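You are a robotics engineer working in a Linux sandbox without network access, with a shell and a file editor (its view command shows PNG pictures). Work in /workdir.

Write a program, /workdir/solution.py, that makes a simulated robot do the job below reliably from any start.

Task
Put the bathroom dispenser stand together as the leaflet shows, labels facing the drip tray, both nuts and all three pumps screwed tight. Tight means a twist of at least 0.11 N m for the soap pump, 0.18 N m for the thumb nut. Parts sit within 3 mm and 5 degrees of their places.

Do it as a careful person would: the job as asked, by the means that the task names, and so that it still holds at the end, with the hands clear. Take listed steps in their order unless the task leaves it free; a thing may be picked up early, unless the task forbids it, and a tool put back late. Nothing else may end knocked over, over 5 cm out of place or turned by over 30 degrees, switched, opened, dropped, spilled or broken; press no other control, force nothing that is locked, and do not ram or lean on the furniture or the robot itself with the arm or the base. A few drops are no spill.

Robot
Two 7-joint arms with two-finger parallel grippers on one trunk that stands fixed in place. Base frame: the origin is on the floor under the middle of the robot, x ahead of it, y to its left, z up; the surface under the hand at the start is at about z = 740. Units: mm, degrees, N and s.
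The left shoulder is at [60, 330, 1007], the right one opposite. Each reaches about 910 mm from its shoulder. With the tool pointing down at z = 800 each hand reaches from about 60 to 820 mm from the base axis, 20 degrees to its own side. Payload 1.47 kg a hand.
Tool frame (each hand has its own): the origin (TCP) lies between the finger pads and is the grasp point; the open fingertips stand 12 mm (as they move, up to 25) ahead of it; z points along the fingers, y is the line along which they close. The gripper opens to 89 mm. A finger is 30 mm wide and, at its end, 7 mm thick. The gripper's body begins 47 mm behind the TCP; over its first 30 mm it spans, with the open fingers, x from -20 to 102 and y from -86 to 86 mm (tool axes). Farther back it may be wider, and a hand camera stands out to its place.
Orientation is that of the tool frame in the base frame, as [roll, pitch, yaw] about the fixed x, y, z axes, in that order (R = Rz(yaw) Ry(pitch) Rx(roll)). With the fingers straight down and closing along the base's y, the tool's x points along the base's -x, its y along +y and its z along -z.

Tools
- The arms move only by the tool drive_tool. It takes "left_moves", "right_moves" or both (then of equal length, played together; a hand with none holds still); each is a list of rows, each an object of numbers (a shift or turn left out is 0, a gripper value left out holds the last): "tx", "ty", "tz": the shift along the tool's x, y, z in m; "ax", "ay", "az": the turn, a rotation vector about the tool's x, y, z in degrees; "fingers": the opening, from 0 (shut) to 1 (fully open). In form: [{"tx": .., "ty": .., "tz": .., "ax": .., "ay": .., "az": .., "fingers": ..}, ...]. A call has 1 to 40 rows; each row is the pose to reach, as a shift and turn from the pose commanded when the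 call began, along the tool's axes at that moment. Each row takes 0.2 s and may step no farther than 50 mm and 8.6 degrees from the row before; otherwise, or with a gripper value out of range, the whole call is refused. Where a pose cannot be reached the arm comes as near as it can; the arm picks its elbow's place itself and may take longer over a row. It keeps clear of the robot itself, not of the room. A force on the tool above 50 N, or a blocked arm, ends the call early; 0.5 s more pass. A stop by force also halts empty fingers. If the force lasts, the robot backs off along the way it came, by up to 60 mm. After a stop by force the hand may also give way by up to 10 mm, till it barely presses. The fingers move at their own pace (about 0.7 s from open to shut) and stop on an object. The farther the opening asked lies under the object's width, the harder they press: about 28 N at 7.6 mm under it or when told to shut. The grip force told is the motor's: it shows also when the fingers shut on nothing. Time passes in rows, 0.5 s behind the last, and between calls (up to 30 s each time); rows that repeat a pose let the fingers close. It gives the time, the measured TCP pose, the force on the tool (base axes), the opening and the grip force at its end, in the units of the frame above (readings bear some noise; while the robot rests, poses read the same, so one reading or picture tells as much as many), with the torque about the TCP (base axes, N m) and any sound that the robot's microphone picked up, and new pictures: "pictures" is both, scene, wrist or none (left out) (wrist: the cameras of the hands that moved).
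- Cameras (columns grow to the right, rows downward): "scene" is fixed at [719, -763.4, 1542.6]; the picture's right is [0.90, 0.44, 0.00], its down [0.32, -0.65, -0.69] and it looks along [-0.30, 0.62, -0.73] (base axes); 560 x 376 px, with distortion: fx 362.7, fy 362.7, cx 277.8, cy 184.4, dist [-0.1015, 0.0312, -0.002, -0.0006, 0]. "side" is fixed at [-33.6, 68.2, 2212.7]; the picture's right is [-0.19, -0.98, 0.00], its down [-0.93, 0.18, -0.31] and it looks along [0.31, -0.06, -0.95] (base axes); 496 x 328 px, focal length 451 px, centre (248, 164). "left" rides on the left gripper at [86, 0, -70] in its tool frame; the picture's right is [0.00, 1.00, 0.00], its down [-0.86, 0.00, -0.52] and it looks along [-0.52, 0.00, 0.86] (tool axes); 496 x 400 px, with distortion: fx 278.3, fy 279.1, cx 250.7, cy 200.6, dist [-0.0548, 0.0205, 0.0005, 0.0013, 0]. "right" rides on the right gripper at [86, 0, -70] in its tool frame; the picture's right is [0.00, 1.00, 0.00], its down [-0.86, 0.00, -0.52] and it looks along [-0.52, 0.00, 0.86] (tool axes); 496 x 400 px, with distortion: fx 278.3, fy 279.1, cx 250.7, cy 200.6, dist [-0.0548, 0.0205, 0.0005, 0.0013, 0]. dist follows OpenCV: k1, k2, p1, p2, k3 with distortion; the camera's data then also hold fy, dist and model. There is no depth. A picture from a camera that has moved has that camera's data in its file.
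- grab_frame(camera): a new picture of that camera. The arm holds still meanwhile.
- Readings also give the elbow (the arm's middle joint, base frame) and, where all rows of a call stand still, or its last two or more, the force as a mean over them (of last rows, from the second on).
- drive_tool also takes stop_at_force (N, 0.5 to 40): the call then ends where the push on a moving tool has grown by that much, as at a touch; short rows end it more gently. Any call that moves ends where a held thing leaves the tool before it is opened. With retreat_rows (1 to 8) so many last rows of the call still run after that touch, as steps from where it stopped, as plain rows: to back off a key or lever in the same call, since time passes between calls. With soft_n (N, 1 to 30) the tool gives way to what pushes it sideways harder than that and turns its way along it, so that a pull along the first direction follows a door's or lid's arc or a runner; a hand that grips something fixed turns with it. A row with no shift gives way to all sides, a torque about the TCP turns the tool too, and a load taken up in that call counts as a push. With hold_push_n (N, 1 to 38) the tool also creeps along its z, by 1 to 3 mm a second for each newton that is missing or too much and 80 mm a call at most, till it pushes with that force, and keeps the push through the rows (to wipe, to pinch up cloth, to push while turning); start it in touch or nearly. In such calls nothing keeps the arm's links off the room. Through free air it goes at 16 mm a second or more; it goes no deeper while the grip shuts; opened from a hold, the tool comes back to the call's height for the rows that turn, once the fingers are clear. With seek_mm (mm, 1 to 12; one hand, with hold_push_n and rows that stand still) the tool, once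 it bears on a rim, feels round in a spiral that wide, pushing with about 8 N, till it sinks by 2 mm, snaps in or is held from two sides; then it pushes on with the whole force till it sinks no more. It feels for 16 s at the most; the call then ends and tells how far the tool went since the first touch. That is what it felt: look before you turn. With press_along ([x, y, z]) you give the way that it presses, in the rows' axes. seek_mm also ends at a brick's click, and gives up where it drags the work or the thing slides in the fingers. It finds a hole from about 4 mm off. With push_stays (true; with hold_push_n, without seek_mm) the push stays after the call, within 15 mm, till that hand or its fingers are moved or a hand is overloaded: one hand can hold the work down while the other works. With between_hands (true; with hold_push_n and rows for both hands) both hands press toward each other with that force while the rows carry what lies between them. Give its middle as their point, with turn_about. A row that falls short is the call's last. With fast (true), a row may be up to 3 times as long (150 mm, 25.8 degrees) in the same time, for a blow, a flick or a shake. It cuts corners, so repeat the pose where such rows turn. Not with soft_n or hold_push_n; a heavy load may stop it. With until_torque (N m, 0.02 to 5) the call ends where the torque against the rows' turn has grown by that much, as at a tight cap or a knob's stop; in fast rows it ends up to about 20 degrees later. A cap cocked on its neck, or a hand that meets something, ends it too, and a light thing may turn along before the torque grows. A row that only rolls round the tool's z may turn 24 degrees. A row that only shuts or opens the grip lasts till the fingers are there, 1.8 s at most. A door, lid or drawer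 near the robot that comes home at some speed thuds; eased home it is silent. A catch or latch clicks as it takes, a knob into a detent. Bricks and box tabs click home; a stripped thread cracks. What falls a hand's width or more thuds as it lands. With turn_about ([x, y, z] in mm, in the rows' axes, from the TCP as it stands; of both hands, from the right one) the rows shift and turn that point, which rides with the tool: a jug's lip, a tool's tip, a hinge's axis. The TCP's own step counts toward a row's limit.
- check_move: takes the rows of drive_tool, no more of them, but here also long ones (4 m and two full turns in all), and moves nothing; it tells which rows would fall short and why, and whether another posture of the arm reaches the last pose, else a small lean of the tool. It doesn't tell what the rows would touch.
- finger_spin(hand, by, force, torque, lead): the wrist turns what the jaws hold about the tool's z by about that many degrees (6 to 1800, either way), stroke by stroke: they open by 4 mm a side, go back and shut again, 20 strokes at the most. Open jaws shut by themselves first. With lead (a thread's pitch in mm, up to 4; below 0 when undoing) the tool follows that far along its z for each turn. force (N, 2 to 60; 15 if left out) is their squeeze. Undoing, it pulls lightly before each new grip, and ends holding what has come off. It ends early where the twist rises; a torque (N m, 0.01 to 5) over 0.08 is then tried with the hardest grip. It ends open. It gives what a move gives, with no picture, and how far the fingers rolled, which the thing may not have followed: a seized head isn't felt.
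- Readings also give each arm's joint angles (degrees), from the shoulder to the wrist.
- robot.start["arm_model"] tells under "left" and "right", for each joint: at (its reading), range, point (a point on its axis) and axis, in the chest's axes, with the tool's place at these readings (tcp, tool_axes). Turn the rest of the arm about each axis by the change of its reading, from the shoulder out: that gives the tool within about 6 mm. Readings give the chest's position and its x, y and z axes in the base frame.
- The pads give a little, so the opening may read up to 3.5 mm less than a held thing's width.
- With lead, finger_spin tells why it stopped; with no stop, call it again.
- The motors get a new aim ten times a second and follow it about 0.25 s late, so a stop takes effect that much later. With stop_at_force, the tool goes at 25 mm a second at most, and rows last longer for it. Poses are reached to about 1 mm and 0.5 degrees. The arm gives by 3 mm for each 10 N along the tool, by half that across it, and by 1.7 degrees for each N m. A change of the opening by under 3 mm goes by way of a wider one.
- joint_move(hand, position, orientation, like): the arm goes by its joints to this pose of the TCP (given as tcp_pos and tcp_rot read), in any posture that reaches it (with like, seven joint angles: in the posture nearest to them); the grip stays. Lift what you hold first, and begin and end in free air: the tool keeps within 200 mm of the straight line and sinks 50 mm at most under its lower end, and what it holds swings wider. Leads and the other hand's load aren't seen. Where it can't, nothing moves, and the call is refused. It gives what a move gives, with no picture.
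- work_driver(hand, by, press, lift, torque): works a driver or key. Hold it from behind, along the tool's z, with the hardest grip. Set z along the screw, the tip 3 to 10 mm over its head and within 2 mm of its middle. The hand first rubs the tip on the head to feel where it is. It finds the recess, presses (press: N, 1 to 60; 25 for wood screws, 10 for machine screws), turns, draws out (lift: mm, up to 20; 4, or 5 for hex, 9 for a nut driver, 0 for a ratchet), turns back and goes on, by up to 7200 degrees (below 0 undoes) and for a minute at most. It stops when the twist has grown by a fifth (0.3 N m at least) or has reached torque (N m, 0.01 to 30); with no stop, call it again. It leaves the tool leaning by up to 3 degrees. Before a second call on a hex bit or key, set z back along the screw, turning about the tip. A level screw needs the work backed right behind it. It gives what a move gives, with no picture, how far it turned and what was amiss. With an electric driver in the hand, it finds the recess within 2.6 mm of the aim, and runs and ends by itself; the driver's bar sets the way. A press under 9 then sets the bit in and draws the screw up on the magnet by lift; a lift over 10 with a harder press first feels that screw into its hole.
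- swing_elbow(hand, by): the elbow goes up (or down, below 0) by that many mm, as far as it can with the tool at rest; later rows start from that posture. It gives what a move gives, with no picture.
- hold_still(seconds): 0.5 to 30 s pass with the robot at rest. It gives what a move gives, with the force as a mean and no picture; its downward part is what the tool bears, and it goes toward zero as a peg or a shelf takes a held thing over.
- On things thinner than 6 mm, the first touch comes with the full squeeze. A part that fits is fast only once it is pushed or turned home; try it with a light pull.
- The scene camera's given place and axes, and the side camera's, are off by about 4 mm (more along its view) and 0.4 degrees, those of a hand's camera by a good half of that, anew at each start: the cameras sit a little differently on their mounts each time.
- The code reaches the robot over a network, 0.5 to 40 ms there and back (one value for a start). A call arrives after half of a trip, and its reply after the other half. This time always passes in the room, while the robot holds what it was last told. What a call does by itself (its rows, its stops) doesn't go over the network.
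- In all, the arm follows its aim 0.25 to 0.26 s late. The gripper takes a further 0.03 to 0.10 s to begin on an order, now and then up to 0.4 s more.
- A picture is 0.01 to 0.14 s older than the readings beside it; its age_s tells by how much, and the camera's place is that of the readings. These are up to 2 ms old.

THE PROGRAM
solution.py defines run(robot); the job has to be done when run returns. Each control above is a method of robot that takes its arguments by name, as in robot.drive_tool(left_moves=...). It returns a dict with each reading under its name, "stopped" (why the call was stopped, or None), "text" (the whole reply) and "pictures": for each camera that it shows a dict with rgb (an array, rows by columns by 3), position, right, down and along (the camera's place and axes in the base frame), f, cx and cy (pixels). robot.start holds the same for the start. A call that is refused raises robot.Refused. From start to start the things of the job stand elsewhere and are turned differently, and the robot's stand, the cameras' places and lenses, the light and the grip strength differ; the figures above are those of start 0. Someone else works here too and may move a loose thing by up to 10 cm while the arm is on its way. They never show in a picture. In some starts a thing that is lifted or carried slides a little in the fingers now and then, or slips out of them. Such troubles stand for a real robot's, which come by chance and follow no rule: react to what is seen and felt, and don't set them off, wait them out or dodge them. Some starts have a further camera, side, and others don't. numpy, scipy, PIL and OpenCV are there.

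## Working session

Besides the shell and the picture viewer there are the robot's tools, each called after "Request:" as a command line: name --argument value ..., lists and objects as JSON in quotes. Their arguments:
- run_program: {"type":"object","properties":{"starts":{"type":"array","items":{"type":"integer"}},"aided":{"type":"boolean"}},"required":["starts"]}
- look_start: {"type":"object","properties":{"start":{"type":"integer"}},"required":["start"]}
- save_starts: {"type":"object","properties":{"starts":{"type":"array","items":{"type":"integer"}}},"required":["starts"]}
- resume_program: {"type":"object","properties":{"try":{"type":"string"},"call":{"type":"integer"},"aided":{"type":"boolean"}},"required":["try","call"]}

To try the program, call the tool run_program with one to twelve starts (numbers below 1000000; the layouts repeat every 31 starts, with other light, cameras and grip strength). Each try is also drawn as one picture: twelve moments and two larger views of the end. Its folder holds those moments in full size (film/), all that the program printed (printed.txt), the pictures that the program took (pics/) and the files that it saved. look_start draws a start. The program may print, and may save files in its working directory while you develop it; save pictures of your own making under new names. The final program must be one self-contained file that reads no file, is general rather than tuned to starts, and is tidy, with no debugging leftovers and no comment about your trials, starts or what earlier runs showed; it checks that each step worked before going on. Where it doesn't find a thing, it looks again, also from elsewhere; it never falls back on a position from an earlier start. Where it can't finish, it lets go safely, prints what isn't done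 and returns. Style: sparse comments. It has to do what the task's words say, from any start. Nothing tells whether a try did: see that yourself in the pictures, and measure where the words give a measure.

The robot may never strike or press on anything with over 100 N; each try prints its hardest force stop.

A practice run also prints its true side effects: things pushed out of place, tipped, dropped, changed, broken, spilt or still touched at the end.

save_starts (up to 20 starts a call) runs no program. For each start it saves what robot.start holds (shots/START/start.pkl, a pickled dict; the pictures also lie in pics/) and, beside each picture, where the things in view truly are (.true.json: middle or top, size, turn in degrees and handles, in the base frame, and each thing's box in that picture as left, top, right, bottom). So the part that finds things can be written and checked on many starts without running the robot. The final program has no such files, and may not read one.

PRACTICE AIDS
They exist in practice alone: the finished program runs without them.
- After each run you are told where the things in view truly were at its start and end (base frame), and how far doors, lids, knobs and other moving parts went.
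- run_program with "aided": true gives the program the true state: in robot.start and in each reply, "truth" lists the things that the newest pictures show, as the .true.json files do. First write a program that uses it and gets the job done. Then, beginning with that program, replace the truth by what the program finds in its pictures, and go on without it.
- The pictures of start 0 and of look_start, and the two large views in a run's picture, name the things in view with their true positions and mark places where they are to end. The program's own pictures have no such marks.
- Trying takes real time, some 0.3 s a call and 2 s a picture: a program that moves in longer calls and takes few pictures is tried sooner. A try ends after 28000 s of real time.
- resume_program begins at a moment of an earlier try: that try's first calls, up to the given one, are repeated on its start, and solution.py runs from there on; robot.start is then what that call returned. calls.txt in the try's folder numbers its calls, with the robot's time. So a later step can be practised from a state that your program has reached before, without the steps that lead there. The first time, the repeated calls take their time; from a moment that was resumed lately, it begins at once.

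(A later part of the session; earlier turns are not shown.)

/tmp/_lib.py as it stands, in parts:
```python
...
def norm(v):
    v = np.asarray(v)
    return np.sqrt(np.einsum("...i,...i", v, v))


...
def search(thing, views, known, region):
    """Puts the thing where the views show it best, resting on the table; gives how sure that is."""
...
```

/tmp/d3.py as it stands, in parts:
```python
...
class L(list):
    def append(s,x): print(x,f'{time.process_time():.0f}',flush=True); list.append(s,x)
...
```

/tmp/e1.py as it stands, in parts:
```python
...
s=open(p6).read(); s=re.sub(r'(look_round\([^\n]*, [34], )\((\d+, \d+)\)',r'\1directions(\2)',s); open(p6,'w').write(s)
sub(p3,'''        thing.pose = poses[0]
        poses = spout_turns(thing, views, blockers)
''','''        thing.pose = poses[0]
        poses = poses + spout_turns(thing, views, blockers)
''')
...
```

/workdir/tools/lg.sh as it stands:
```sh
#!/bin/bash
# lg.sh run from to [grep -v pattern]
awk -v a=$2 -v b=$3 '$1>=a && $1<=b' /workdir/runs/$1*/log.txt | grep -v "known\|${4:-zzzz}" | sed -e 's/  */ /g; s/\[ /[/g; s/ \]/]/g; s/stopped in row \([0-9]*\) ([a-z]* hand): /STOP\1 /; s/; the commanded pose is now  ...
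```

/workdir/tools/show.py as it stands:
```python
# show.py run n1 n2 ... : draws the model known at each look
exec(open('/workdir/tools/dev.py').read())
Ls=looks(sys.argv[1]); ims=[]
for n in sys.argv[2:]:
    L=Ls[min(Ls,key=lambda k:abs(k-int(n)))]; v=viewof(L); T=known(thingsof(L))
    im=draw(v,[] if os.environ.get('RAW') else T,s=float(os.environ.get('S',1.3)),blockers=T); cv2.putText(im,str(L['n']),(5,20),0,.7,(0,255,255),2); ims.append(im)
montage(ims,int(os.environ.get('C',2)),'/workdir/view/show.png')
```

```bash
cd /workdir; cat src/p3_fit.py
```

```text
# ---------------------------------------------------------------- pictures

CAMERA = frame(aimed((-0.517, 0, 0.856), (0, 1, 0)), (85.6, 0, -70.4))


class View:
    """A picture without distortion. Its camera's mount error is shared, and is refined in place."""

    def __init__(self, picture, mount, tool=None, opening=0, table_from=440):
        self.focal = np.array([picture["f"], picture.get("fy", picture["f"])])
        self.centre = np.array([picture["cx"], picture["cy"]])
        rgb = np.asarray(picture["rgb"])
        self.size = np.array(rgb.shape[1::-1])
        matrix = np.vstack([np.c_[np.diag(self.focal), self.centre], UP])
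        maps = cv2.initUndistortRectifyMap(matrix, np.array(picture.get("dist", np.zeros(5)), float), None,
                                           matrix, tuple(self.size), cv2.CV_32FC1)
        straight = cv2.remap(rgb.astype(np.float32), *maps, cv2.INTER_CUBIC, borderMode=cv2.BORDER_REPLICATE)
        self.smooth = cv2.GaussianBlur(np.maximum(straight, 0), (0, 0), 0.6)
        place = picture["position"] if tool is None else apply(tool, CAMERA[:3, 3])
        self.given = frame(aimed(picture["along"], picture["right"]), place)
        self.mount, self.tool, self.table_from = mount, tool, table_from
        self.free = np.zeros(rgb.shape[:2], np.float32)
        self.free[3:-3, 3:-3] = 1
        if tool is not None:
            for hull in finger_hulls(opening):
                self.paint(self.free, apply(tool, hull), 0, grow=3)

    @property
    def pose(self):
        return self.given @ shift(*self.mount[:3]) @ turn(*self.mount[3:])

    @property
    def eye(self):
        return self.pose[:3, 3]

    def project(self, points):
        local = apply(inverse(self.pose), points)
        return local[..., :2] / np.maximum(local[..., 2:], 5) * self.focal + self.centre

    def rays(self, pixels):
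        flat = (np.asarray(pixels, float) - self.centre) / self.focal
        return unit(np.concatenate([flat, np.ones_like(flat[..., :1])], -1)) @ self.pose[:3, :3].T

    def paint(self, image, corners, value, grow=0):
        hull = cv2.convexHull(np.round(self.project(corners) * 8).astype(np.int32))
        cv2.fillConvexPoly(image, hull, value, shift=3)
        if grow:
            cv2.polylines(image, [hull], True, value, 2 * grow, shift=3)

    def tones(self):
        """Logarithms of the colours, with the table's as zero."""
        def terms(pixels):
            u, v = np.moveaxis(pixels / self.size * 2 - 1, -1, 0)
            return np.stack([1 + 0 * u, u, v, u * u, u * v, v * v], -1)

        logs = np.log(self.smooth + 2)
        pixels = self.project(lattice(np.arange(self.table_from, 1000, 6), np.arange(-550, 550, 6), (TABLE,)))
        pixels = pixels[sample(self.free, pixels) > 0.5]
        if len(pixels) < 300:
            return logs - np.median(logs, (0, 1))
        values, basis = sample(logs, pixels), terms(pixels)
        light = np.vstack([np.median(values, 0), np.zeros((5, 3))])
        for width in (0.2, 0.12, 0.08):
            miss = values - basis @ light
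            weighted = basis.T * np.exp(-(miss.mean(1) / width) ** 2 - (np.ptp(miss, axis=1) / 0.05) ** 2)
            stiff = np.diag([1e-6] + [0.004 * len(pixels)] * 5)
            light = np.linalg.solve(weighted @ basis + stiff, weighted @ values)
        return logs - terms(np.dstack(np.meshgrid(*map(np.arange, self.size)))) @ light

    def shades(self):
        red, green, blue = np.moveaxis(self.tones().astype(np.float32), -1, 0)
        light, chroma = (red + green + blue) / 3, np.hypot(red - green, green - blue)
        hue, vivid = np.degrees(np.arctan2(green - blue, red - green)), ramp(chroma, 0.12, 0.22)
        dark = ramp(light, -0.35, -0.65) * ramp(chroma, 0.35, 0.22)
        sharp = cv2.GaussianBlur(np.abs(light - cv2.GaussianBlur(light, (0, 0), 2)), (0, 0), 1.5)
        ridge = light - cv2.morphologyEx(light, cv2.MORPH_OPEN, cv2.getStructuringElement(cv2.MORPH_ELLIPSE, (11, 11)))
        grey = 1 - cv2.dilate(np.maximum(vivid, cv2.blur(ramp(light, -0.8, -1.1), (5, 5))), np.ones((5, 5)))
        shades = {name: vivid * ramp(np.abs(hue - middle), width + 5, width - 3) for name, middle, width in
                  (("green", 140, 30), ("brown", 30, 19), ("wood", 53, 10), ("brass", 76, 13))}
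        shades.update(dark=dark, light=1 - dark, white=ramp(light, 0.05, 0.25) * (1 - vivid),
                      cream=ramp(cv2.blur(red - blue, (3, 3)), 0.01, 0.05) * (1 - vivid),
                      steel=ramp(sharp, 0.015, 0.06) * grey,
                      plain=ramp(sharp, 0.05, 0.015) * (1 - vivid) * ramp(np.abs(light), 0.6, 0.25),
                      tube=cv2.dilate(ramp(ridge, 0.06, 0.22) * ramp(light, -0.7, -0.1), np.ones((2, 2))))
        shades["not cream"] = 1 - shades["cream"] * shades["white"]
        return shades

    def depths(self, things):
        """How far from the eye the nearest of these things is, at each pixel."""
        pixels = np.dstack(np.meshgrid(*(np.arange(1, size, 3) for size in self.size)))
        rays = self.rays(pixels).reshape(-1, 3)
        depths = np.min([np.full(len(rays), 9999)] + [thing.entry(self.eye, rays) for thing in things], 0)
        return cv2.resize(depths.reshape(pixels.shape[:2]).astype(np.float32), tuple(self.size),
                          interpolation=cv2.INTER_NEAREST)

    def sees(self, points, blockers):
        seen = sample(self.free, self.project(points)) > 0.9
        for thing in blockers:
            if seen.any():
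                seen[seen] = ~thing.hides(self.eye, points[seen])
        return seen


def sample(image, pixels):
    shape = pixels.shape[:-1]
    flat = pixels.reshape(-1, 2).astype(np.float32)
    padded = np.pad(flat, ((0, 256 - len(flat) % 256), (0, 0))).reshape(-1, 256, 2)
    values = cv2.remap(image, padded, None, cv2.INTER_LINEAR).reshape(-1, *image.shape[2:])
    return values[:len(flat)].reshape(shape + image.shape[2:])


class EdgeMatch:
    """The steps in brightness or colour that lie across a thing's visible edges in one view."""

    def __init__(self, thing, view, blockers, reach, own=False):
        pose = view.pose
        eye = pose[:3, 3]
        rows = thing.outline(eye, max(1.5, 4 * norm(thing.middle - eye) / view.focal[0]))
        if own:
            rows = rows[~thing.hides(eye, rows[:, :3])]
        else:
            rows = rows[view.sees(rows[:, :3], [thing] + [b for b in blockers if b is not thing])]
        self.points, normals, tones = rows[:, :3], rows[:, 3:6], rows[:, 6:]
        local, local_normals = apply(inverse(pose), self.points), normals @ pose[:3, :3]
        across = unit(local_normals[:, :2])
        scale = (view.focal[0] / local[:, 2] / norm(local_normals[:, :2]))[:, None]
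        lever = np.radians(np.cross(self.points - thing.pose[:3, 3], normals))
        self.by_pose = scale * np.c_[normals, lever]
        self.by_mount = -scale * np.c_[local_normals, np.radians(np.cross(local, local_normals))]

        pitch = 0.7
        steps = np.arange(-reach - 2, reach + 2.01, pitch)
        pixels = view.project(self.points)[:, None] + steps[:, None] * across[:, None]
        along = across[:, None, ::-1] * [1, -1]
        profile = np.mean([sample(view.smooth, pixels + k * along) for k in (-1.2, 0, 1.2)], 0)
        slope = (profile[:, 2:] - profile[:, :-2]) / (2 * pitch) / (profile.mean(1, keepdims=True) + 30)
        size = norm(slope) / np.sqrt(3) * (tones * slope.sum(-1) <= 0)
        before, at, after = size[:, :-2], size[:, 1:-1], size[:, 2:]
        peak = (at > before) & (at >= after)
        if not own:
            peak &= sample(view.free, pixels[:, 2:-2]) > 0.5
        self.offsets = steps[2:-2] + pitch * 0.5 * (before - after) / np.minimum(before - 2 * at + after, -1e-9) * peak
        self.strength = peak * at ** 2 / (at ** 2 + 0.04 ** 2)

    def support(self, width=1.0):
        return np.max(self.strength * np.exp(-0.5 * (self.offsets / width) ** 2), 1, initial=0)

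    def pull(self, moved, width):
        misses = self.offsets - moved[:, None]
        weights = self.strength * np.exp(-0.5 * (misses / width) ** 2)
        total = weights.sum(1)
        return (weights * self.offsets).sum(1) / (total + 1e-9), total / (total + 0.15)


def freedom(shifts, turns, axes=np.eye(3)):
    """How far a pose may be off along and about these axes, as a basis of twists."""
    return np.kron(np.eye(2), axes) * np.r_[shifts, turns]


FLAT = freedom((20, 20, 0), (0, 0, 15))
TUMBLED = freedom((10, 10, 6), (10, 10, 10))
MOUNT_SPREAD = np.array([2.0, 2.0, 2.0, 0.2, 0.2, 0.2])


def fit(thing, views, blockers, basis=FLAT, widths=(4, 2, 1)):
    """Moves the thing till its edges meet those in the views; gives the part of them that is borne out."""
    total = np.zeros(basis.shape[1])
    for width in widths:
        matches = [EdgeMatch(thing, view, blockers, 2.5 * width) for view in views]
        step = np.zeros_like(total)
        for _ in range(8):
            normal, right = np.eye(len(step)), -total
            for match in matches:
                jacobian = match.by_pose @ basis
                target, weight = match.pull(jacobian @ step, width)
                weighted = jacobian.T * weight / (1 + width) ** 2
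                normal, right = normal + weighted @ jacobian, right + weighted @ target
            step = np.linalg.solve(normal, right)
        thing.pose, total = nudged(thing.pose, basis @ step), total + step
    return edge_support(thing, views, blockers)


def best_fit(thing, variants, views, blockers, *fitting):
    results = []
    for thing.pose in variants:
        results.append((fit(thing, views, blockers, *fitting), evidence(thing, views, blockers), thing.pose))
    score, _, thing.pose = max(results, key=lambda result: result[1])
    return score


def edge_shares(thing, views, blockers):
    return np.concatenate([EdgeMatch(thing, view, blockers, 2).support() for view in views])


def edge_support(thing, views, blockers):
    shares = edge_shares(thing, views, blockers)
    return shares.sum() / (len(shares) + 5)


def evidence(thing, views, blockers):
    """How much more of its edges is borne out than chance would give."""
    return np.sum(edge_shares(thing, views, blockers) - 0.25)


def calibrate(things, views, blockers, fingers=(), widths=(2, 1.2, 0.8, 0.8)):
    """Refines the cameras' mounts together with the poses of things that stand on the table."""
    mounts = list({id(view.mount): view.mount for view in views}.values())
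    count = 6 * (len(things) + len(mounts))
    slot = {id(item): slice(6 * i, 6 * i + 6) for i, item in enumerate(list(things) + mounts)}
    for width in widths:
        pairs = [(t, v, EdgeMatch(t, v, blockers, 2.5 * width)) for t in things for v in views]
        pairs += [(None, v, EdgeMatch(ShutFingers(v.tool), v, (), 4 * width, own=True)) for v in fingers]
        step = np.zeros(count)
        for _ in range(8):
            normal, right = np.eye(count), np.zeros(count)
            for mount in mounts:
                right[slot[id(mount)]] = -mount / MOUNT_SPREAD
            for thing, view, match in pairs:
                jacobian = np.zeros((len(match.points), count))
                jacobian[:, slot[id(view.mount)]] = match.by_mount * MOUNT_SPREAD
                if thing:
                    jacobian[:, slot[id(thing)]] = match.by_pose @ FLAT
                target, weight = match.pull(jacobian @ step, width if thing else 1.5 * width)
                weighted = jacobian.T * weight / (1 + width) ** 2
                normal, right = normal + weighted @ jacobian, right + weighted @ target
            step = np.linalg.solve(normal, right)
        for thing in things:
            thing.pose = nudged(thing.pose, FLAT @ step[slot[id(thing)]])
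        for mount in mounts:
            mount += MOUNT_SPREAD * step[slot[id(mount)]]


def shade_support(thing, views, blockers):
    """How well the views show the thing's shades where it is thought to be."""
    others, result = [b for b in blockers if b is not thing], 1.0
    for shade, points in thing.probes:
        points = apply(thing.pose, points)
        values = np.concatenate([sample(v.shades[shade], v.project(points))[v.sees(points, others)] for v in views])
        result *= (values.sum() + 0.3) / (len(values) + 1)
    return result ** (1 / len(thing.probes))


def support(thing, views, blockers):
    return edge_support(thing, views, blockers) * np.sqrt(shade_support(thing, views, blockers))


def likely_poses(thing, rests, views, known, region, count, doubt):
    """Where in the region, in which of these rests and how turned the thing best meets its probes.

    Doubt is the weight, counted in views, that speaks against every place.
    """
    step = 3 if thing.bounds.half.max() < 60 else 5
    margin = int(norm(thing.bounds.half) / step) * 2 + 12
    xs, ys = (np.arange(low - margin * step, high + margin * step, step) for low, high in region)
    grid = np.stack(np.meshgrid(xs, ys, 0, indexing="ij"), -1)[:, :, 0]
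    usable = [view.free.copy() for view in views]
    for view, mask in zip(views, usable):
        for other in known:
            if other.colour in (thing.colour, "white") or (other.colour, thing.colour) == ("wood", "brown"):
                for solid in other.solids:
                    view.paint(mask, apply(other.pose, solid.corners), 0, grow=1)

    depths = [view.depths(known) for view in views]

    @functools.cache
    def layer(shade, level):
        total, weight, points = 0.1, doubt, grid + (TABLE + 5 * level) * UP
        for view, mask, depth in zip(views, usable, depths):
            pixels = view.project(points).astype(np.float32)
            seen = cv2.remap(mask if shade == thing.colour else view.free, pixels, None, cv2.INTER_NEAREST)
            seen *= cv2.remap(depth, pixels, None, cv2.INTER_NEAREST) > norm(points - view.eye) - 10
            total = total + seen * cv2.remap(view.shades[shade], pixels, None, cv2.INTER_LINEAR)
            weight = weight + seen
        return total / weight

    def strip(image, i, j):
        return image[margin + i:len(xs) - margin + i, margin + j:len(ys) - margin + j]

    floor = np.full(grid.shape[:2], TABLE)
    for other in known:
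        for solid in other.solids:
            corners = apply(other.pose, solid.corners)
            hull = cv2.convexHull(((corners[:, :2] - grid[0, 0, :2]) / step).astype(np.int32)[:, ::-1].copy())
            floor = np.maximum(floor, cv2.fillConvexPoly(np.zeros_like(floor), hull, corners[:, 2].max()))
    floor = strip(ndimage.maximum_filter(floor, 2 * int(norm(thing.bounds.half) / step) + 1), 0, 0)

    poses, best = [], np.zeros(floor.shape, np.float32)
    which = np.zeros(best.shape, int)
    for rest in rests:
        period = thing.period if rest[2, 2] > 0.999 else 360
        borne = floor > TABLE + apply(rest, thing.skin(10))[:, 2].min() - 15
        for yaw in np.arange(0, period, thing.yaw_step) if borne.any() else ():
            poses.append(turn(z=yaw) @ rest)
            score = borne
            for shade, points in thing.probes:
                cells = np.round(apply(poses[-1], points) / [step, step, 5]).astype(int).tolist()
                score = score * sum(strip(layer(shade, k), i, j) for i, j, k in cells) / len(cells)
            which[score > best], best = len(poses) - 1, np.maximum(best, score)
    peaks = np.argwhere((best == ndimage.maximum_filter(best, 7)) & (best > 0.2 ** len(thing.probes)))
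    peaks = sorted(map(tuple, peaks), key=lambda cell: -best[cell])[:count]
    return [shift(*(strip(grid, 0, 0)[cell] + TABLE * UP)) @ poses[which[cell]] for cell in peaks]


def spout_turns(pump, views, blockers):
    """The two turns of a pump about its axis that put the spout on something dark."""
    poses = [pump.pose @ turn(z=roll) for roll in range(0, 360, 10)]
    tips = np.array([apply(pose, lattice((0,), (-20, -25, -30), (96,))) for pose in poses])
    dark = sum(sample(view.shades["dark"] * view.free, view.project(tips)).sum(1) for view in views)
    room = [tips[..., 2] - TABLE] + [other.distance(tips) for other in blockers if other is not pump]
    dark = (dark + 0.1) * (np.min(room, (0, 2)) > -3)
    dark = dark * (dark >= ndimage.maximum_filter1d(dark, 7, mode="wrap"))
    return [poses[i] for i in np.argsort(-dark)[:2]]


def settle(thing, views, blockers):
    """Fits the thing from where it roughly is; gives how well edges and shades bear the result out."""
    if isinstance(thing, Pump):
        fit(thing, views, blockers, TUMBLED, (6, 3))
        best_fit(thing, spout_turns(thing, views, blockers), views, blockers, TUMBLED, (3, 1.5, 1))
    else:
        moves, basis = (thing.mistaken_for, FLAT) if thing.flat else (thing.rolled, TUMBLED)
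        best_fit(thing, [thing.pose] + [thing.pose @ move for move in moves], views, blockers, basis, (6, 3, 1.5, 1))
    return support(thing, views, blockers)


def settle_upright(thing, views, blockers):
    """Fits the thing in a seat, where it can only shift and turn a little."""
    spouted = isinstance(thing, Pump)
    poses = [thing.pose] + (spout_turns(thing, views, blockers) if spouted else [])
    best_fit(thing, poses, views, blockers, freedom((1.5, 1.5, 1), (0, 0, 15 if spouted else 2)), (4, 2, 1))
    return support(thing, views, blockers)


def in_seat(thing, views, blockers):
    """Refines the pose of a thing that is taken to be in its seat; False if the views don't bear that out."""
    height, score = thing.pose[2, 3], settle_upright(thing, views, blockers)
    seated, backing = thing.pose, evidence(thing, views, blockers)
    fit(thing, views, blockers, TUMBLED)
    askew = not thing.seated and evidence(thing, views, blockers) > 1.3 * backing
    thing.pose = seated
    return thing.seated and not askew and score > 0.8 * thing.sure and abs(seated[2, 3] - height) < 2.8


def unsteadiness(thing, known):
    """From 0 to 1, as the thing would float, or be sunk in the table or in another thing."""
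    skin = apply(thing.pose, thing.skin(6))
    solid = [other for other in known if not (isinstance(other, Bottle) and isinstance(thing, (Bar, Pump)))]
    return ramp(max(gaps(skin, 0, known).min(), -np.percentile(gaps(skin, 0, solid), 3)), 2, 8)


def search(thing, views, known, region):
    """Puts the thing where the views show it best, resting on the table; gives how sure that is."""
    results = [(0, None)]
    for thing.pose in likely_poses(thing, thing.rests, views, known, region, 6, 0.3):
        showing = [view for view in views if view.sees(thing.corners, ()).any()]
        if showing:
            score = settle(thing, showing, known + thing.riders)
            core = apply(thing.pose, [solid.mid for solid in thing.solids[:2]])
            if all(other.distance(core).min() > -1 for other in known):
                results.append((score, thing.pose))
    score, thing.pose = max(results, key=lambda result: result[0])
    return score


def search_fallen(thing, views, known, region):
    """The same for a thing that may lie anyhow, on others or in its seat, which takes two views to tell."""
    def judged(liking=1.0):
        shown = sum(view.sees(apply(thing.pose, thing.probes[0][1]), known).mean() for view in views)
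        trust = liking * ramp(shown, 0.7, 1.6) * (1 - 0.6 * unsteadiness(thing, known))
        rank = evidence(thing, views, known) * shade_support(thing, views, known) ** 0.3
        return trust * rank, trust * support(thing, views, known), thing.pose

    rough, results = [], [(0, 0, None)]
    poses = likely_poses(thing, thing.rests, views, known, region, 3, 1)
    poses += likely_poses(thing, thing.tumbles(), views, known, region, 6, 1.5)
    if thing.target is not None:
        seat = thing.target.poses[0]
        for depth in {0, thing.target.sink / 2, thing.target.sink}:
            thing.pose = shift(z=-depth) @ seat
            settle_upright(thing, views, known)
            results.append(judged(1.3 if thing.seated else 1))
        poses += [shift(z=4) @ seat] + [shift(z=10) @ seat @ turn(z=yaw) @ turn(x=20) for yaw in range(0, 360, 90)]
    for thing.pose in poses:
        if thing.flat:
            settle(thing, views, known)
            results.append(judged(1.07))
        fit(thing, views, known, TUMBLED, (6, 3, 1.5))
        rough.append(judged())
    for *_, thing.pose in sorted(rough, key=lambda result: -result[0])[:3]:
        settle(thing, views, known)
        results.append(judged())
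    _, score, thing.pose = max(results, key=lambda result: result[0])
    return score


def find_label(bottle, blockers):
    """Turns the bottle's frame so that -y is the labelled face; else gives the faces that are still in doubt."""
    others, contrasts = [b for b in blockers if b is not bottle], np.full(4, np.nan)
    faces = np.array([bottle.pose @ turn(z=90 * side) for side in range(4)])
    blank_heights = (10, 16, 22) if bottle.flat else (85, 87, 89)
    for side, face in enumerate(faces):
        label, blank = (apply(face, lattice((-8, 0, 8), (-21.8,), z)) for z in ((40, 48, 62, 70), blank_heights))
        best = 0.22
        for view in bottle.views:
            facing = unit(label.mean(0) - view.eye) @ face[:3, 1]
            seen = [points[view.sees(points, others)] for points in (label, blank)]
            if facing > best and min(map(len, seen)) > 3:
                inner, outer = (np.median(np.log(sample(view.smooth, view.project(p)) + 2).mean(1)) for p in seen)
                contrasts[side], best = (outer - inner) * (1 if bottle.colour == "cream" else -1), facing
    likely = contrasts > 0.6 if np.any(contrasts > 0.6) else ~(contrasts < 0.4)
    if likely.sum() == 1:
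        bottle.pose, bottle.label_found = faces[likely][0], True
    return -faces[likely if likely.any() else ~likely, :3, 1]
```

```bash
cd /workdir; W=175 tools/lg.sh 030_start41 347 357 "zzz" | sed -n 4,40p | cut -c1-150; W=175 tools/lg.sh 030_start41 417 427 "> [lr] " | cut -c1-150 | head -30; sed -n 130,346p src/p1_geometry.py; python3 tools/show.py 030_start41 350 352 354 356 419 427
```

```text
 347 608.5 fit 0.66 thumb nut [436.3 -105.8 862.9] yaw-23.0 tilt4.2 | true [436.0, -105.0, 863.0] -90.0 0 err[0.3 -0.8 -0.1]
 347 608.5 in_seat True 
 347 608.5 = make_sure thumb nut [436.2 -105.6 862.9] yaw-23.1 | true [436.0, -105.0, 863.0] -90.0 0 err[0.2 -0.6 -0.1] 
 347 608.5 = fasten cpu4
 347 608.5 fasten
 347 608.5 bring soap pump [534.9 -405.9 770.8] yaw112.0 tilt102.4 | true [534.0, -407.0, 770.0] 110.0 102 err[0.9 1.1 0.8]
 347 608.5 = plan_step soap pump [534.9 -405.9 770.8] yaw112.0 tilt102.4 | true [534.0, -407.0, 770.0] 110.0 102 err[0.9 1.1 0.8] cpu5
 348 619.2 > l d26 [-319 644.6 1.4 45.3 4 164.2] @[300.9 561.4 1147.3] q[-20 -27 -16 112 -7 94 4] F[-0.7 0 -0.2] T[0.0, 0.01, 0.0] w0.0
 349 621.9 > r d11 [65.8 -268.1 277.6 -1.2 -12.5 -26.3] @[523.5 -396.7 872] q[-1 15 -9 112 5 65 1] F[0.6 0 0.7] T[-0.02, -0.04, 0.0] w17.8
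 350 621.9 look right [617.6 -422.3 921]
 350 621.9 support 0.25 
 350 621.9 = confirm False soap pump [534.9 -405.9 770.8] yaw112.0 tilt102.4 | true [534.0, -407.0, 770.0] 110.0 102 err[0.9 1.1 0.8] 
 350 621.9 hunt soap pump [534.9 -405.9 770.8] yaw112.0 tilt102.4 | true [534.0, -407.0, 770.0] 110.0 102 err[0.9 1.1 0.8]
 350 621.9 inspect soap pump None 200
 351 626.0 > r d15 [-17.4 54.7 -75 24.8 -0.8 103.3] @[508.7 -452.6 947.6] q[-4 -1 -18 123 18 57 88] F[-0.1 0.2 0.1] T[-0.02, 0.01, 0.02] w0.0
 352 626.0 look right [458.1 -539 991.1]
 353 629.0 > r d12 [-93.8 87.6 49.9 9.8 45.2 -61] @[484.6 -319 925.5] q[10 -10 5 140 -44 49 104] F[1.5 -0.5 0.1] T[0.02, -0.02, 0.02] w0.0
 354 629.0 look right [499.9 -346.8 1029.9]
 355 631.4 > r d9 [93.1 5.2 27 9.9 -29.3 -28.7] @[527 -401.5 955.4] q[4 -1 -12 121 -2 56 23] F[0.6 -0.6 0.7] T[-0.02, 0.02, 0.01] w0.0
 356 631.4 look right [595.6 -442 1030]
 356 631.4 = spot 0.00 soap pump None cpu9
 356 631.4 = inspect False soap pump None cpu10
 357 643.3 > r d9 [-233.4 -173.1 -122.4 9.2 26.4 -28.8] @[403.1 -130.7 1060.7] q[24 -36 12 143 -14 48 43] F[0.2 0.2 0.3] T[-0.02, -0.01, 0.01] w0.0
 417 760.8 look right [564.5 -493.7 993.7]
 417 760.8 = spot 1.19 soap pump [540 -392.6 780.5] yaw-93.0 tilt103.3 | true [534.0, -407.0, 770.0] 110.0 102 err[6 14.4 10.5] 
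 417 760.8 = hunt soap pump [540 -392.6 780.5] yaw-93.0 tilt103.3 | true [534.0, -407.0, 770.0] 110.0 102 err[6 14.4 10.5] cpu21
 417 760.8 = plan_step soap pump [540 -392.6 780.5] yaw-93.0 tilt103.3 | true [534.0, -407.0, 770.0] 110.0 102 err[6 14.4 10.5] cpu2
 419 769.0 look right [502.9 -563.8 845.1]
 419 769.0 support 0.34 
 419 769.0 = confirm True soap pump [540.3 -392.2 780.8] yaw-92.6 tilt102.7 | true [534.0, -407.0, 770.0] 110.0 102 err[6.3 14.8 10.8] 
 419 769.0 support 0.11 
 419 769.0 = confirm False pump holder [562.2 -363.5 779] yaw90.5 | true [563.0, -363.0, 779.0] -89.0 0 err[-0.8 -0.5 0] 
 419 769.0 hunt pump holder [562.2 -363.5 779] yaw90.5 | true [563.0, -363.0, 779.0] -89.0 0 err[-0.8 -0.5 0]
 419 769.0 inspect pump holder None 200
 421 773.0 look right [502.9 -400 1037.8]
 423 775.9 look right [564.5 -295.1 1037.9]
 425 778.1 look right [599.2 -423.3 1037.6]
 425 778.1 = spot 1.83 pump holder [562.6 -363.3 779] yaw90.4 | true [563.0, -363.0, 779.0] -89.0 0 err[-0.4 -0.3 0] 
 425 778.1 = inspect True pump holder [562.6 -363.3 779] yaw90.4 | true [563.0, -363.0, 779.0] -89.0 0 err[-0.4 -0.3 0] cpu2
 425 778.1 = hunt pump holder [562.6 -363.3 779] yaw90.4 | true [563.0, -363.0, 779.0] -89.0 0 err[-0.4 -0.3 0] cpu2
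 425 778.1 = plan_step soap pump [540.3 -392.2 780.8] yaw-92.6 tilt102.7 | true [534.0, -407.0, 770.0] 110.0 102 err[6.3 14.8 10.8] cpu2
 427 787.2 look right [504 -561.2 849.5]
 427 787.2 support 0.33 
 427 787.2 = confirm True soap pump [540.4 -392.2 780.8] yaw-92.5 tilt102.6 | true [534.0, -407.0, 770.0] 110.0 102 err[6.4 14.8 10.8] 
 427 787.2 support 0.11 
 427 787.2 = confirm False pump holder [562.6 -363.3 779] yaw90.4 | true [563.0, -363.0, 779.0] -89.0 0 err[-0.4 -0.3 0] 
 427 787.2 hunt pump holder [562.6 -363.3 779] yaw90.4 | true [563.0, -363.0, 779.0] -89.0 0 err[-0.4 -0.3 0]
 427 787.2 inspect pump holder None 200
        opaque = self.half - min(0.4 + 0.6 * fillet, 0.8 * self.half.min())
        self.opaque = self.mid - opaque, self.mid + opaque - hollow * UP

    def distance(self, points):
        d = np.abs(points - self.mid) - self.half
        return norm(np.maximum(d, 0)) + np.minimum(d.max(-1), 0)

    def entry(self, eye, rays):
        """The multiple of each ray at which it enters; infinite where it misses."""
        a, b = ((corner - eye) / rays for corner in self.opaque)
        enter = np.maximum(np.minimum(a, b).max(1), 0)
        return np.where(enter < np.maximum(a, b).min(1), enter, np.inf)

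    def outline(self, eye, gap):
        rows, core, axes = [NO_EDGES], self.half - self.fillet, np.eye(3)
        for k, si, sj in itertools.product(range(3 * self.edges), (-1, 1), (-1, 1)):
            ni, nj = si * axes[k - 1], sj * axes[k - 2]
            mid, along = self.mid + (ni + nj) * core, axes[k] * core
            facing = sum(n @ (eye - mid) > 0 for n in (ni, nj))
            if facing == 1 or facing == 2 and not self.fillet:
                new = line_rows(mid - along, mid + along, ni + nj, eye, self.tone * (facing == 1), gap)
                new[:, :3] += self.fillet * new[:, 3:6]
                rows.append(new)
        return np.vstack(rows)

    def skin(self, gap):
        points = lattice(*[np.linspace(-h, h, int(2 * h / gap) + 2) for h in self.half])
        return self.mid + points[np.isclose(np.abs(points), self.half).any(1)]


class Socket(Box):
    """A box that is open from top to bottom."""

    def distance(self, points):
        to_wall = np.min(self.half[:2] - 3 - np.abs(points - self.mid)[..., :2], -1)
        return np.maximum(super().distance(points), to_wall)


class Cylinder:
    def __init__(self, radius, z, x=0, y=0, tone=0, edges=True):
        self.radius, self.mid, self.half = radius, np.array([x, y, np.mean(z)]), np.ptp(z) / 2
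        self.tone, self.edges = tone, edges
        self.corners = np.vstack([self.mid + radius * circle(16) + s * self.half * UP for s in (-1, 1)])

    def distance(self, points):
        p = points - self.mid
        r, z = norm(p[..., :2]) - self.radius, np.abs(p[..., 2]) - self.half
        return np.hypot(np.maximum(r, 0), np.maximum(z, 0)) + np.minimum(np.maximum(r, z), 0)

    def entry(self, eye, rays):
        o = eye - self.mid
        a, b = np.sum(rays[:, :2] ** 2, 1), rays[:, :2] @ o[:2]
        root = np.sqrt(np.maximum(b * b - a * (o[:2] @ o[:2] - (self.radius - 0.4) ** 2), 0))
        caps = (np.array([[-1], [1]]) * (self.half - 0.4) - o[2]) / rays[:, 2]
        enter = np.maximum(np.maximum((-b - root) / a, caps.min(0)), 0)
        return np.where(enter < np.minimum((-b + root) / a, caps.max(0)), enter, np.inf)

    def outline(self, eye, gap):
        rows, o = [NO_EDGES], eye - self.mid
        if not self.edges:
            return NO_EDGES
        ring = circle(max(10, int(6.3 * self.radius / gap)))
        for s in (-1, 1):
            points = self.mid + self.radius * ring + s * self.half * UP
            side, cap = ring @ o > self.radius, s * o[2] > self.half
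            new = edge_rows(points, np.cross(UP, ring), ring + s * UP, eye, self.tone)
            rows.append(new[(side != cap) | (cap and not self.tone)])
            if norm(o[:2]) > self.radius:
                a = np.arctan2(o[1], o[0]) + s * np.arccos(self.radius / norm(o[:2]))
                out = np.array([np.cos(a), np.sin(a), 0])
                mid = self.mid + self.radius * out
                rows.append(line_rows(mid - self.half * UP, mid + self.half * UP, out, eye, self.tone, gap))
        return np.vstack(rows)

    def skin(self, gap):
        ring = circle(max(4, int(6.3 * self.radius / gap) + 1)) * self.radius
        levels = np.linspace(-self.half, self.half, int(2 * self.half / gap) + 2)
        return np.vstack([self.mid + ring + z * UP for z in levels])


class Ring:
    """A round edge on a level face."""

    def __init__(self, radius, z, x=0, y=0, tone=0):
        self.radius, self.mid, self.tone = radius, np.array([x, y, z]), tone

    def outline(self, eye, gap):
        ring = circle(max(10, int(6.3 * self.radius / gap)))
        return edge_rows(self.mid + self.radius * ring, np.cross(UP, ring), ring, eye, self.tone)


class Patch:
    """A rectangular edge on a face; it shows from the side that u x v points to."""

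    def __init__(self, mid, u, v, tone=0):
        self.mid, self.u, self.v = (np.array(a, float) for a in (mid, u, v))
        self.tone = tone

    def outline(self, eye, gap):
        if unit(np.cross(self.u, self.v)) @ unit(eye - self.mid) < 0.2:
            return NO_EDGES
        sides = [(s * a, b) for a, b in ((self.u, self.v), (self.v, self.u)) for s in (-1, 1)]
        return np.vstack([line_rows(self.mid + a - b, self.mid + a + b, a, eye, self.tone, gap) for a, b in sides])


class Line:
    def __init__(self, a, b, outward, tone=0):
        self.a, self.b, self.outward = (np.array(v, float) for v in (a, b, outward))
        self.tone = tone

    def outline(self, eye, gap):
        return line_rows(self.a, self.b, self.outward, eye, self.tone, gap)


class Thing:
    """Solids give its bulk, marks its further edges, rests the ways in which it can lie on a table.

    Probes are pairs of a shade and the points that show it; holds are where fingers can take it.
    Fallen on other things, it may lie at one of its pitches, and rolled in one of its ways.
    It moves along with its base, which is a hand or the stand; the stand's riders add to its outline.
    """
    name, colour, solids, marks, probes, holds = "", None, [], [], [], []
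    rests, set_downs, mistaken_for, period, loose, sure = [np.eye(4)], [np.eye(4)], [], 180, True, 0.3
    pitches, rolled, highest, spine, yaw_step, target, hard_to_take = (), [], 0, None, 5, None, False

    def __init__(self, pose=None):
        self.base, self.local, self.riders, self.views, self.lost_at, self.screwed = None, pose, [], [], None, 0
        corners = np.vstack([s.corners for s in self.solids])
        self.bounds = Box(*np.c_[corners.min(0), corners.max(0)])
        self.spine = self.bounds.corners if self.spine is None else self.spine

    @property
    def pose(self):
        if self.base is None:
            return self.local
        return None if self.base.pose is None else self.base.pose @ self.local

    @pose.setter
    def pose(self, pose):
        self.local = pose if self.base is None else inverse(self.base.pose) @ pose

    def attach(self, base):
        if self.fitted:
            self.base.riders.remove(self)
        pose, self.base = self.pose, base
        self.pose = pose
        if self.fitted:
            base.riders.append(self)

    @property
    def fitted(self):
        return isinstance(self.base, Thing)

    @property
    def seated(self):
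        return self.target is not None and self.target.holds(self)

    @property
    def flat(self):
        """Whether it stands the right way up, on the table or on its rest."""
        return any(np.allclose(self.pose[2], (*UP, TABLE + rest[2, 3]), 0, 1e-4) for rest in self.rests)

    def tumbles(self):
        """Ways in which it may lie on other things."""
        for pitch in self.pitches:
            tilted = turn(y=pitch) @ shift(*-self.bounds.mid)
            lowest = apply(tilted, self.skin(10))[:, 2].min()
            yield from (shift(z=height - lowest) @ tilted for height in range(0, self.highest + 1, 6))

    def placed_at(self, pose):
        twin = copy.copy(self)
        twin.pose = pose
        return twin

    def lose(self, where=None):
        if where is not None or self.pose is not None:
            self.lost_at = self.middle if where is None else where
        self.attach(None)
        self.pose, self.views = None, []

    @property
    def middle(self):
        return apply(self.pose, self.bounds.mid)

    @property
    def corners(self):
        return apply(self.pose, np.vstack([s.corners for s in self.solids]))

    def distance(self, points, within=np.inf):
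        local = apply(inverse(self.pose), points)
        d = self.bounds.distance(local)
        near = d < within
        if near.any():
            d[near] = np.min([s.distance(local[near]) for s in self.solids], 0)
        return d

    def entry(self, eye, rays):
        eye, rays = apply(inverse(self.pose), eye), rays @ self.pose[:3, :3] + 1e-9
        enter = self.bounds.entry(eye, rays)
        met = np.isfinite(enter)
        if met.any():
            enter[met] = np.min([s.entry(eye, rays[met]) for s in self.solids], 0)
        return enter

    def hides(self, eye, points):
        return self.entry(eye, points - eye) < 1

    def outline(self, eye, gap):
        pose = self.pose
        rows = np.vstack([part.outline(apply(inverse(pose), eye), gap) for part in self.solids + self.marks])
        rows = np.c_[apply(pose, rows[:, :3]), rows[:, 3:6] @ pose[:3, :3].T, rows[:, 6]]
        return np.vstack([rows] + [rider.outline(eye, gap) for rider in self.riders])

    @classmethod
    @functools.cache
    def skin(cls, gap):
        return np.vstack([s.skin(gap) for s in cls.solids])
```

View /workdir/view/show.png

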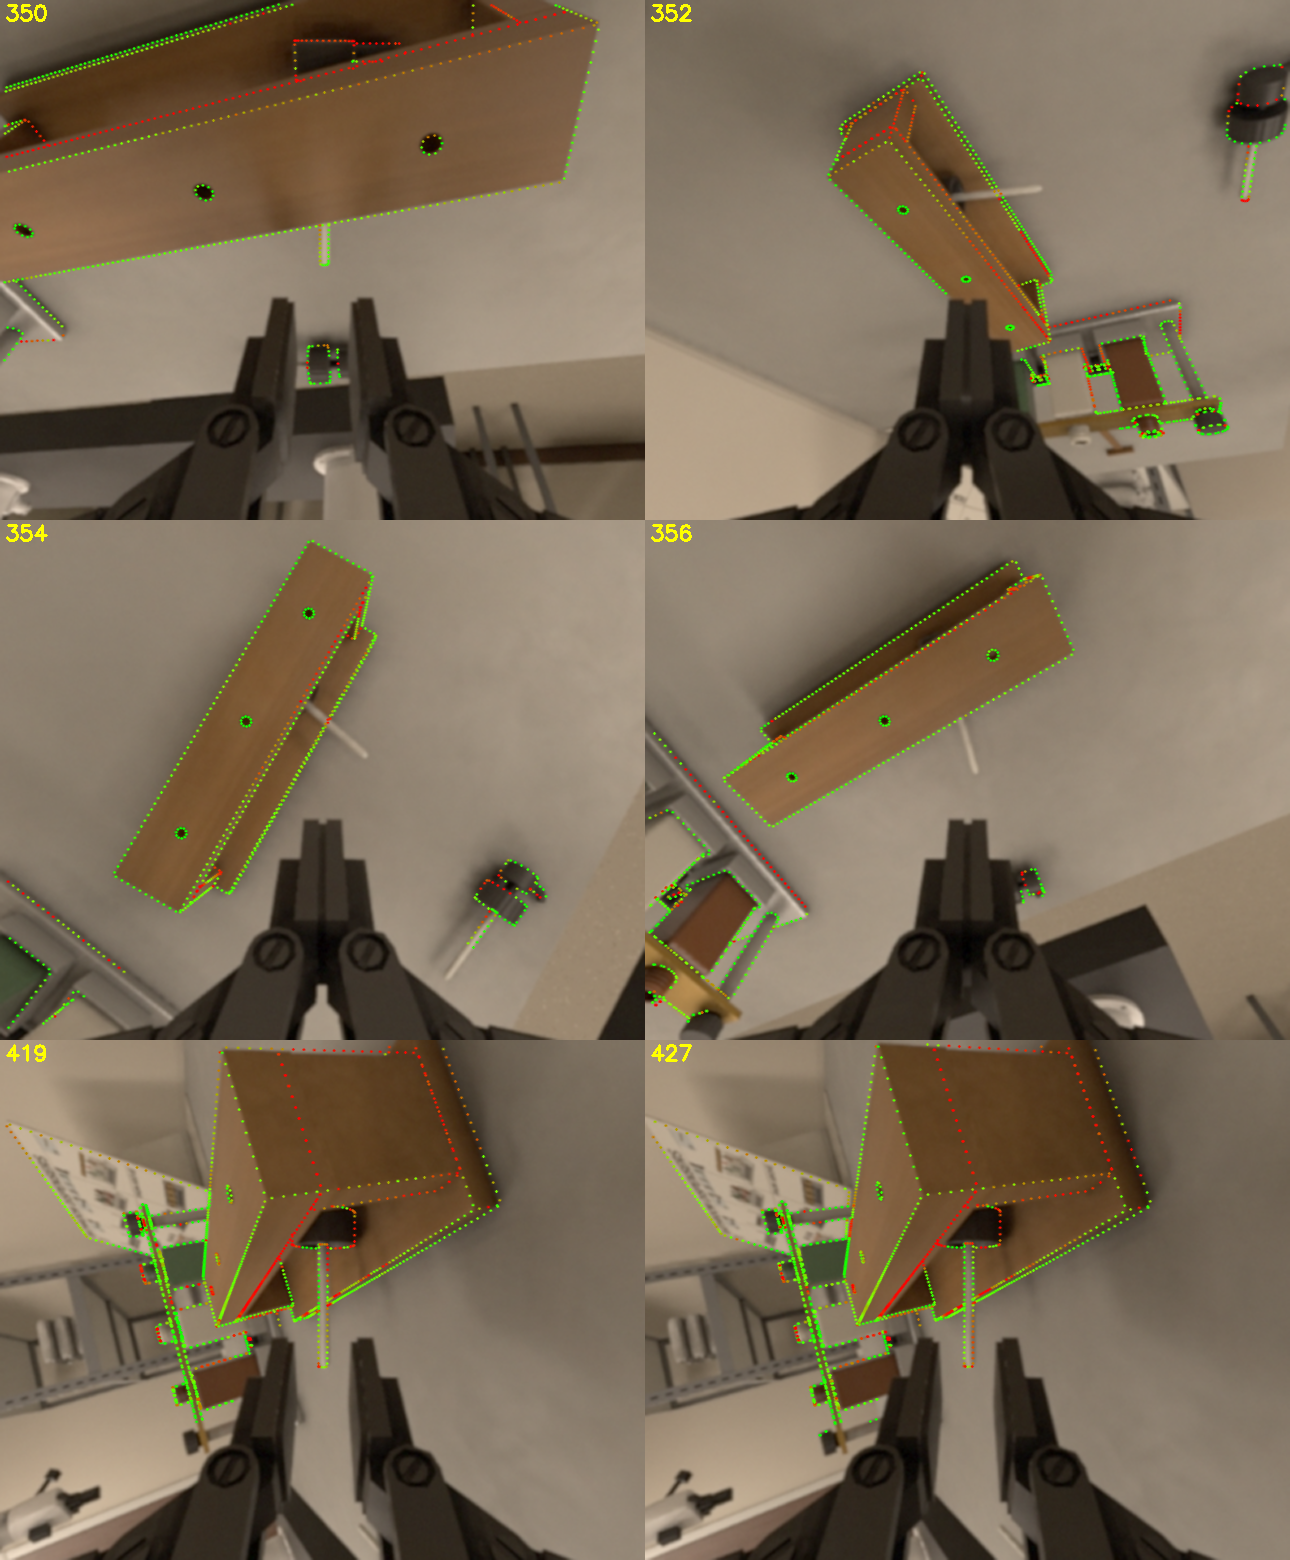

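```bash
cd /workdir; cat > tools/conf.py <<'E'
import re,glob,sys,numpy as np
rows=[]
for f in sorted(sum([glob.glob(f'/workdir/runs/{p}/log.txt') for p in sys.argv[1:]],[])):
    L=open(f).read().split('\n')
    for a,b in zip(L,L[1:]):
        m=re.search(r'= confirm (True|False) ([a-z ]+) \[.*err\[([^\]]*)\]',b); s=re.search(r'support ([\d.]+)',a)
        if m and s:
            sure={'soap pump':.4,'thumb nut':.45}.get(m[2],.3); e=np.linalg.norm([float(x) for x in m[3].split()])
            rows.append((float(s[1])/sure,m[1],m[2],e,f.split('/')[-2],b.split()[0]))
rows.sort()
print(len(rows))
for r in rows:
    if r[0]<0.9 and r[0]>0.12 or r[3]>8 and r[0]>0.5: print('%.2f %s %s err %.0f %s %s'%r)
print('low',sum(r[0]<=0.12 for r in rows),[ (r[2],round(r[3])) for r in rows if r[0]<=0.12 and r[3]<8])
E
python3 tools/conf.py '02*' '030*'
```

```text
415
0.20 False soap pump err 57 027_start65 715
0.33 False soap pump err 36 027_start65 1340
0.37 False pump holder err 0 030_start41 427
0.37 False pump holder err 1 030_start41 419
0.40 False thumb nut err 249 027_start62 654
0.40 False pump holder err 1 030_start41 715
0.40 False pump holder err 1 030_start41 435
0.47 False thumb nut err 0 027_start65 131
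0.49 False thumb nut err 0 030_start33 149
0.55 False soap pump err 12 027_start62 898
0.55 False soap pump err 17 030_start41 443
0.62 False soap pump err 2 030_start41 350
0.68 False soap pump err 15 030_start41 715
0.68 False soap pump err 17 028_start94 424
0.68 False soap pump err 17 030_start41 384
0.70 False drip tray err 159 027_start75 110
0.70 True lock bar err 17 028_start94 289
0.70 False soap pump err 86 027_start62 1122
0.72 False soap pump err 7 027_start68 737
0.82 True soap pump err 19 030_start41 427
0.83 True stand err 1 024_start13 214
0.85 False soap pump err 49 024_start13 511
0.85 True soap pump err 19 030_start41 419
0.89 True thumb nut err 1 027_start68 281
0.90 True soap pump err 3 030_start33 642
0.92 True soap pump err 123 027_start68 1106
0.97 False drip tray err 160 027_start75 159
0.97 True soap pump err 17 030_start41 435
1.00 True soap pump err 17 030_start41 760
1.05 True soap pump err 9 028_start105 559
1.25 True soap pump err 10 030_start39 1174
1.52 True soap pump err 9 030_start74 1103
1.52 True soap pump err 20 030_start74 870
1.60 False lock bar err 24 024_start0 256
2.10 True soap pump err 18 027_start68 756
2.20 True lock bar err 70 024_start0 268
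2.27 True soap pump err 14 024_start13 540
2.33 True lock bar err 71 024_start0 260
2.37 True drip tray err 10 024_start29 34
2.37 True drip tray err 60 027_start68 1521
low 6 []
```

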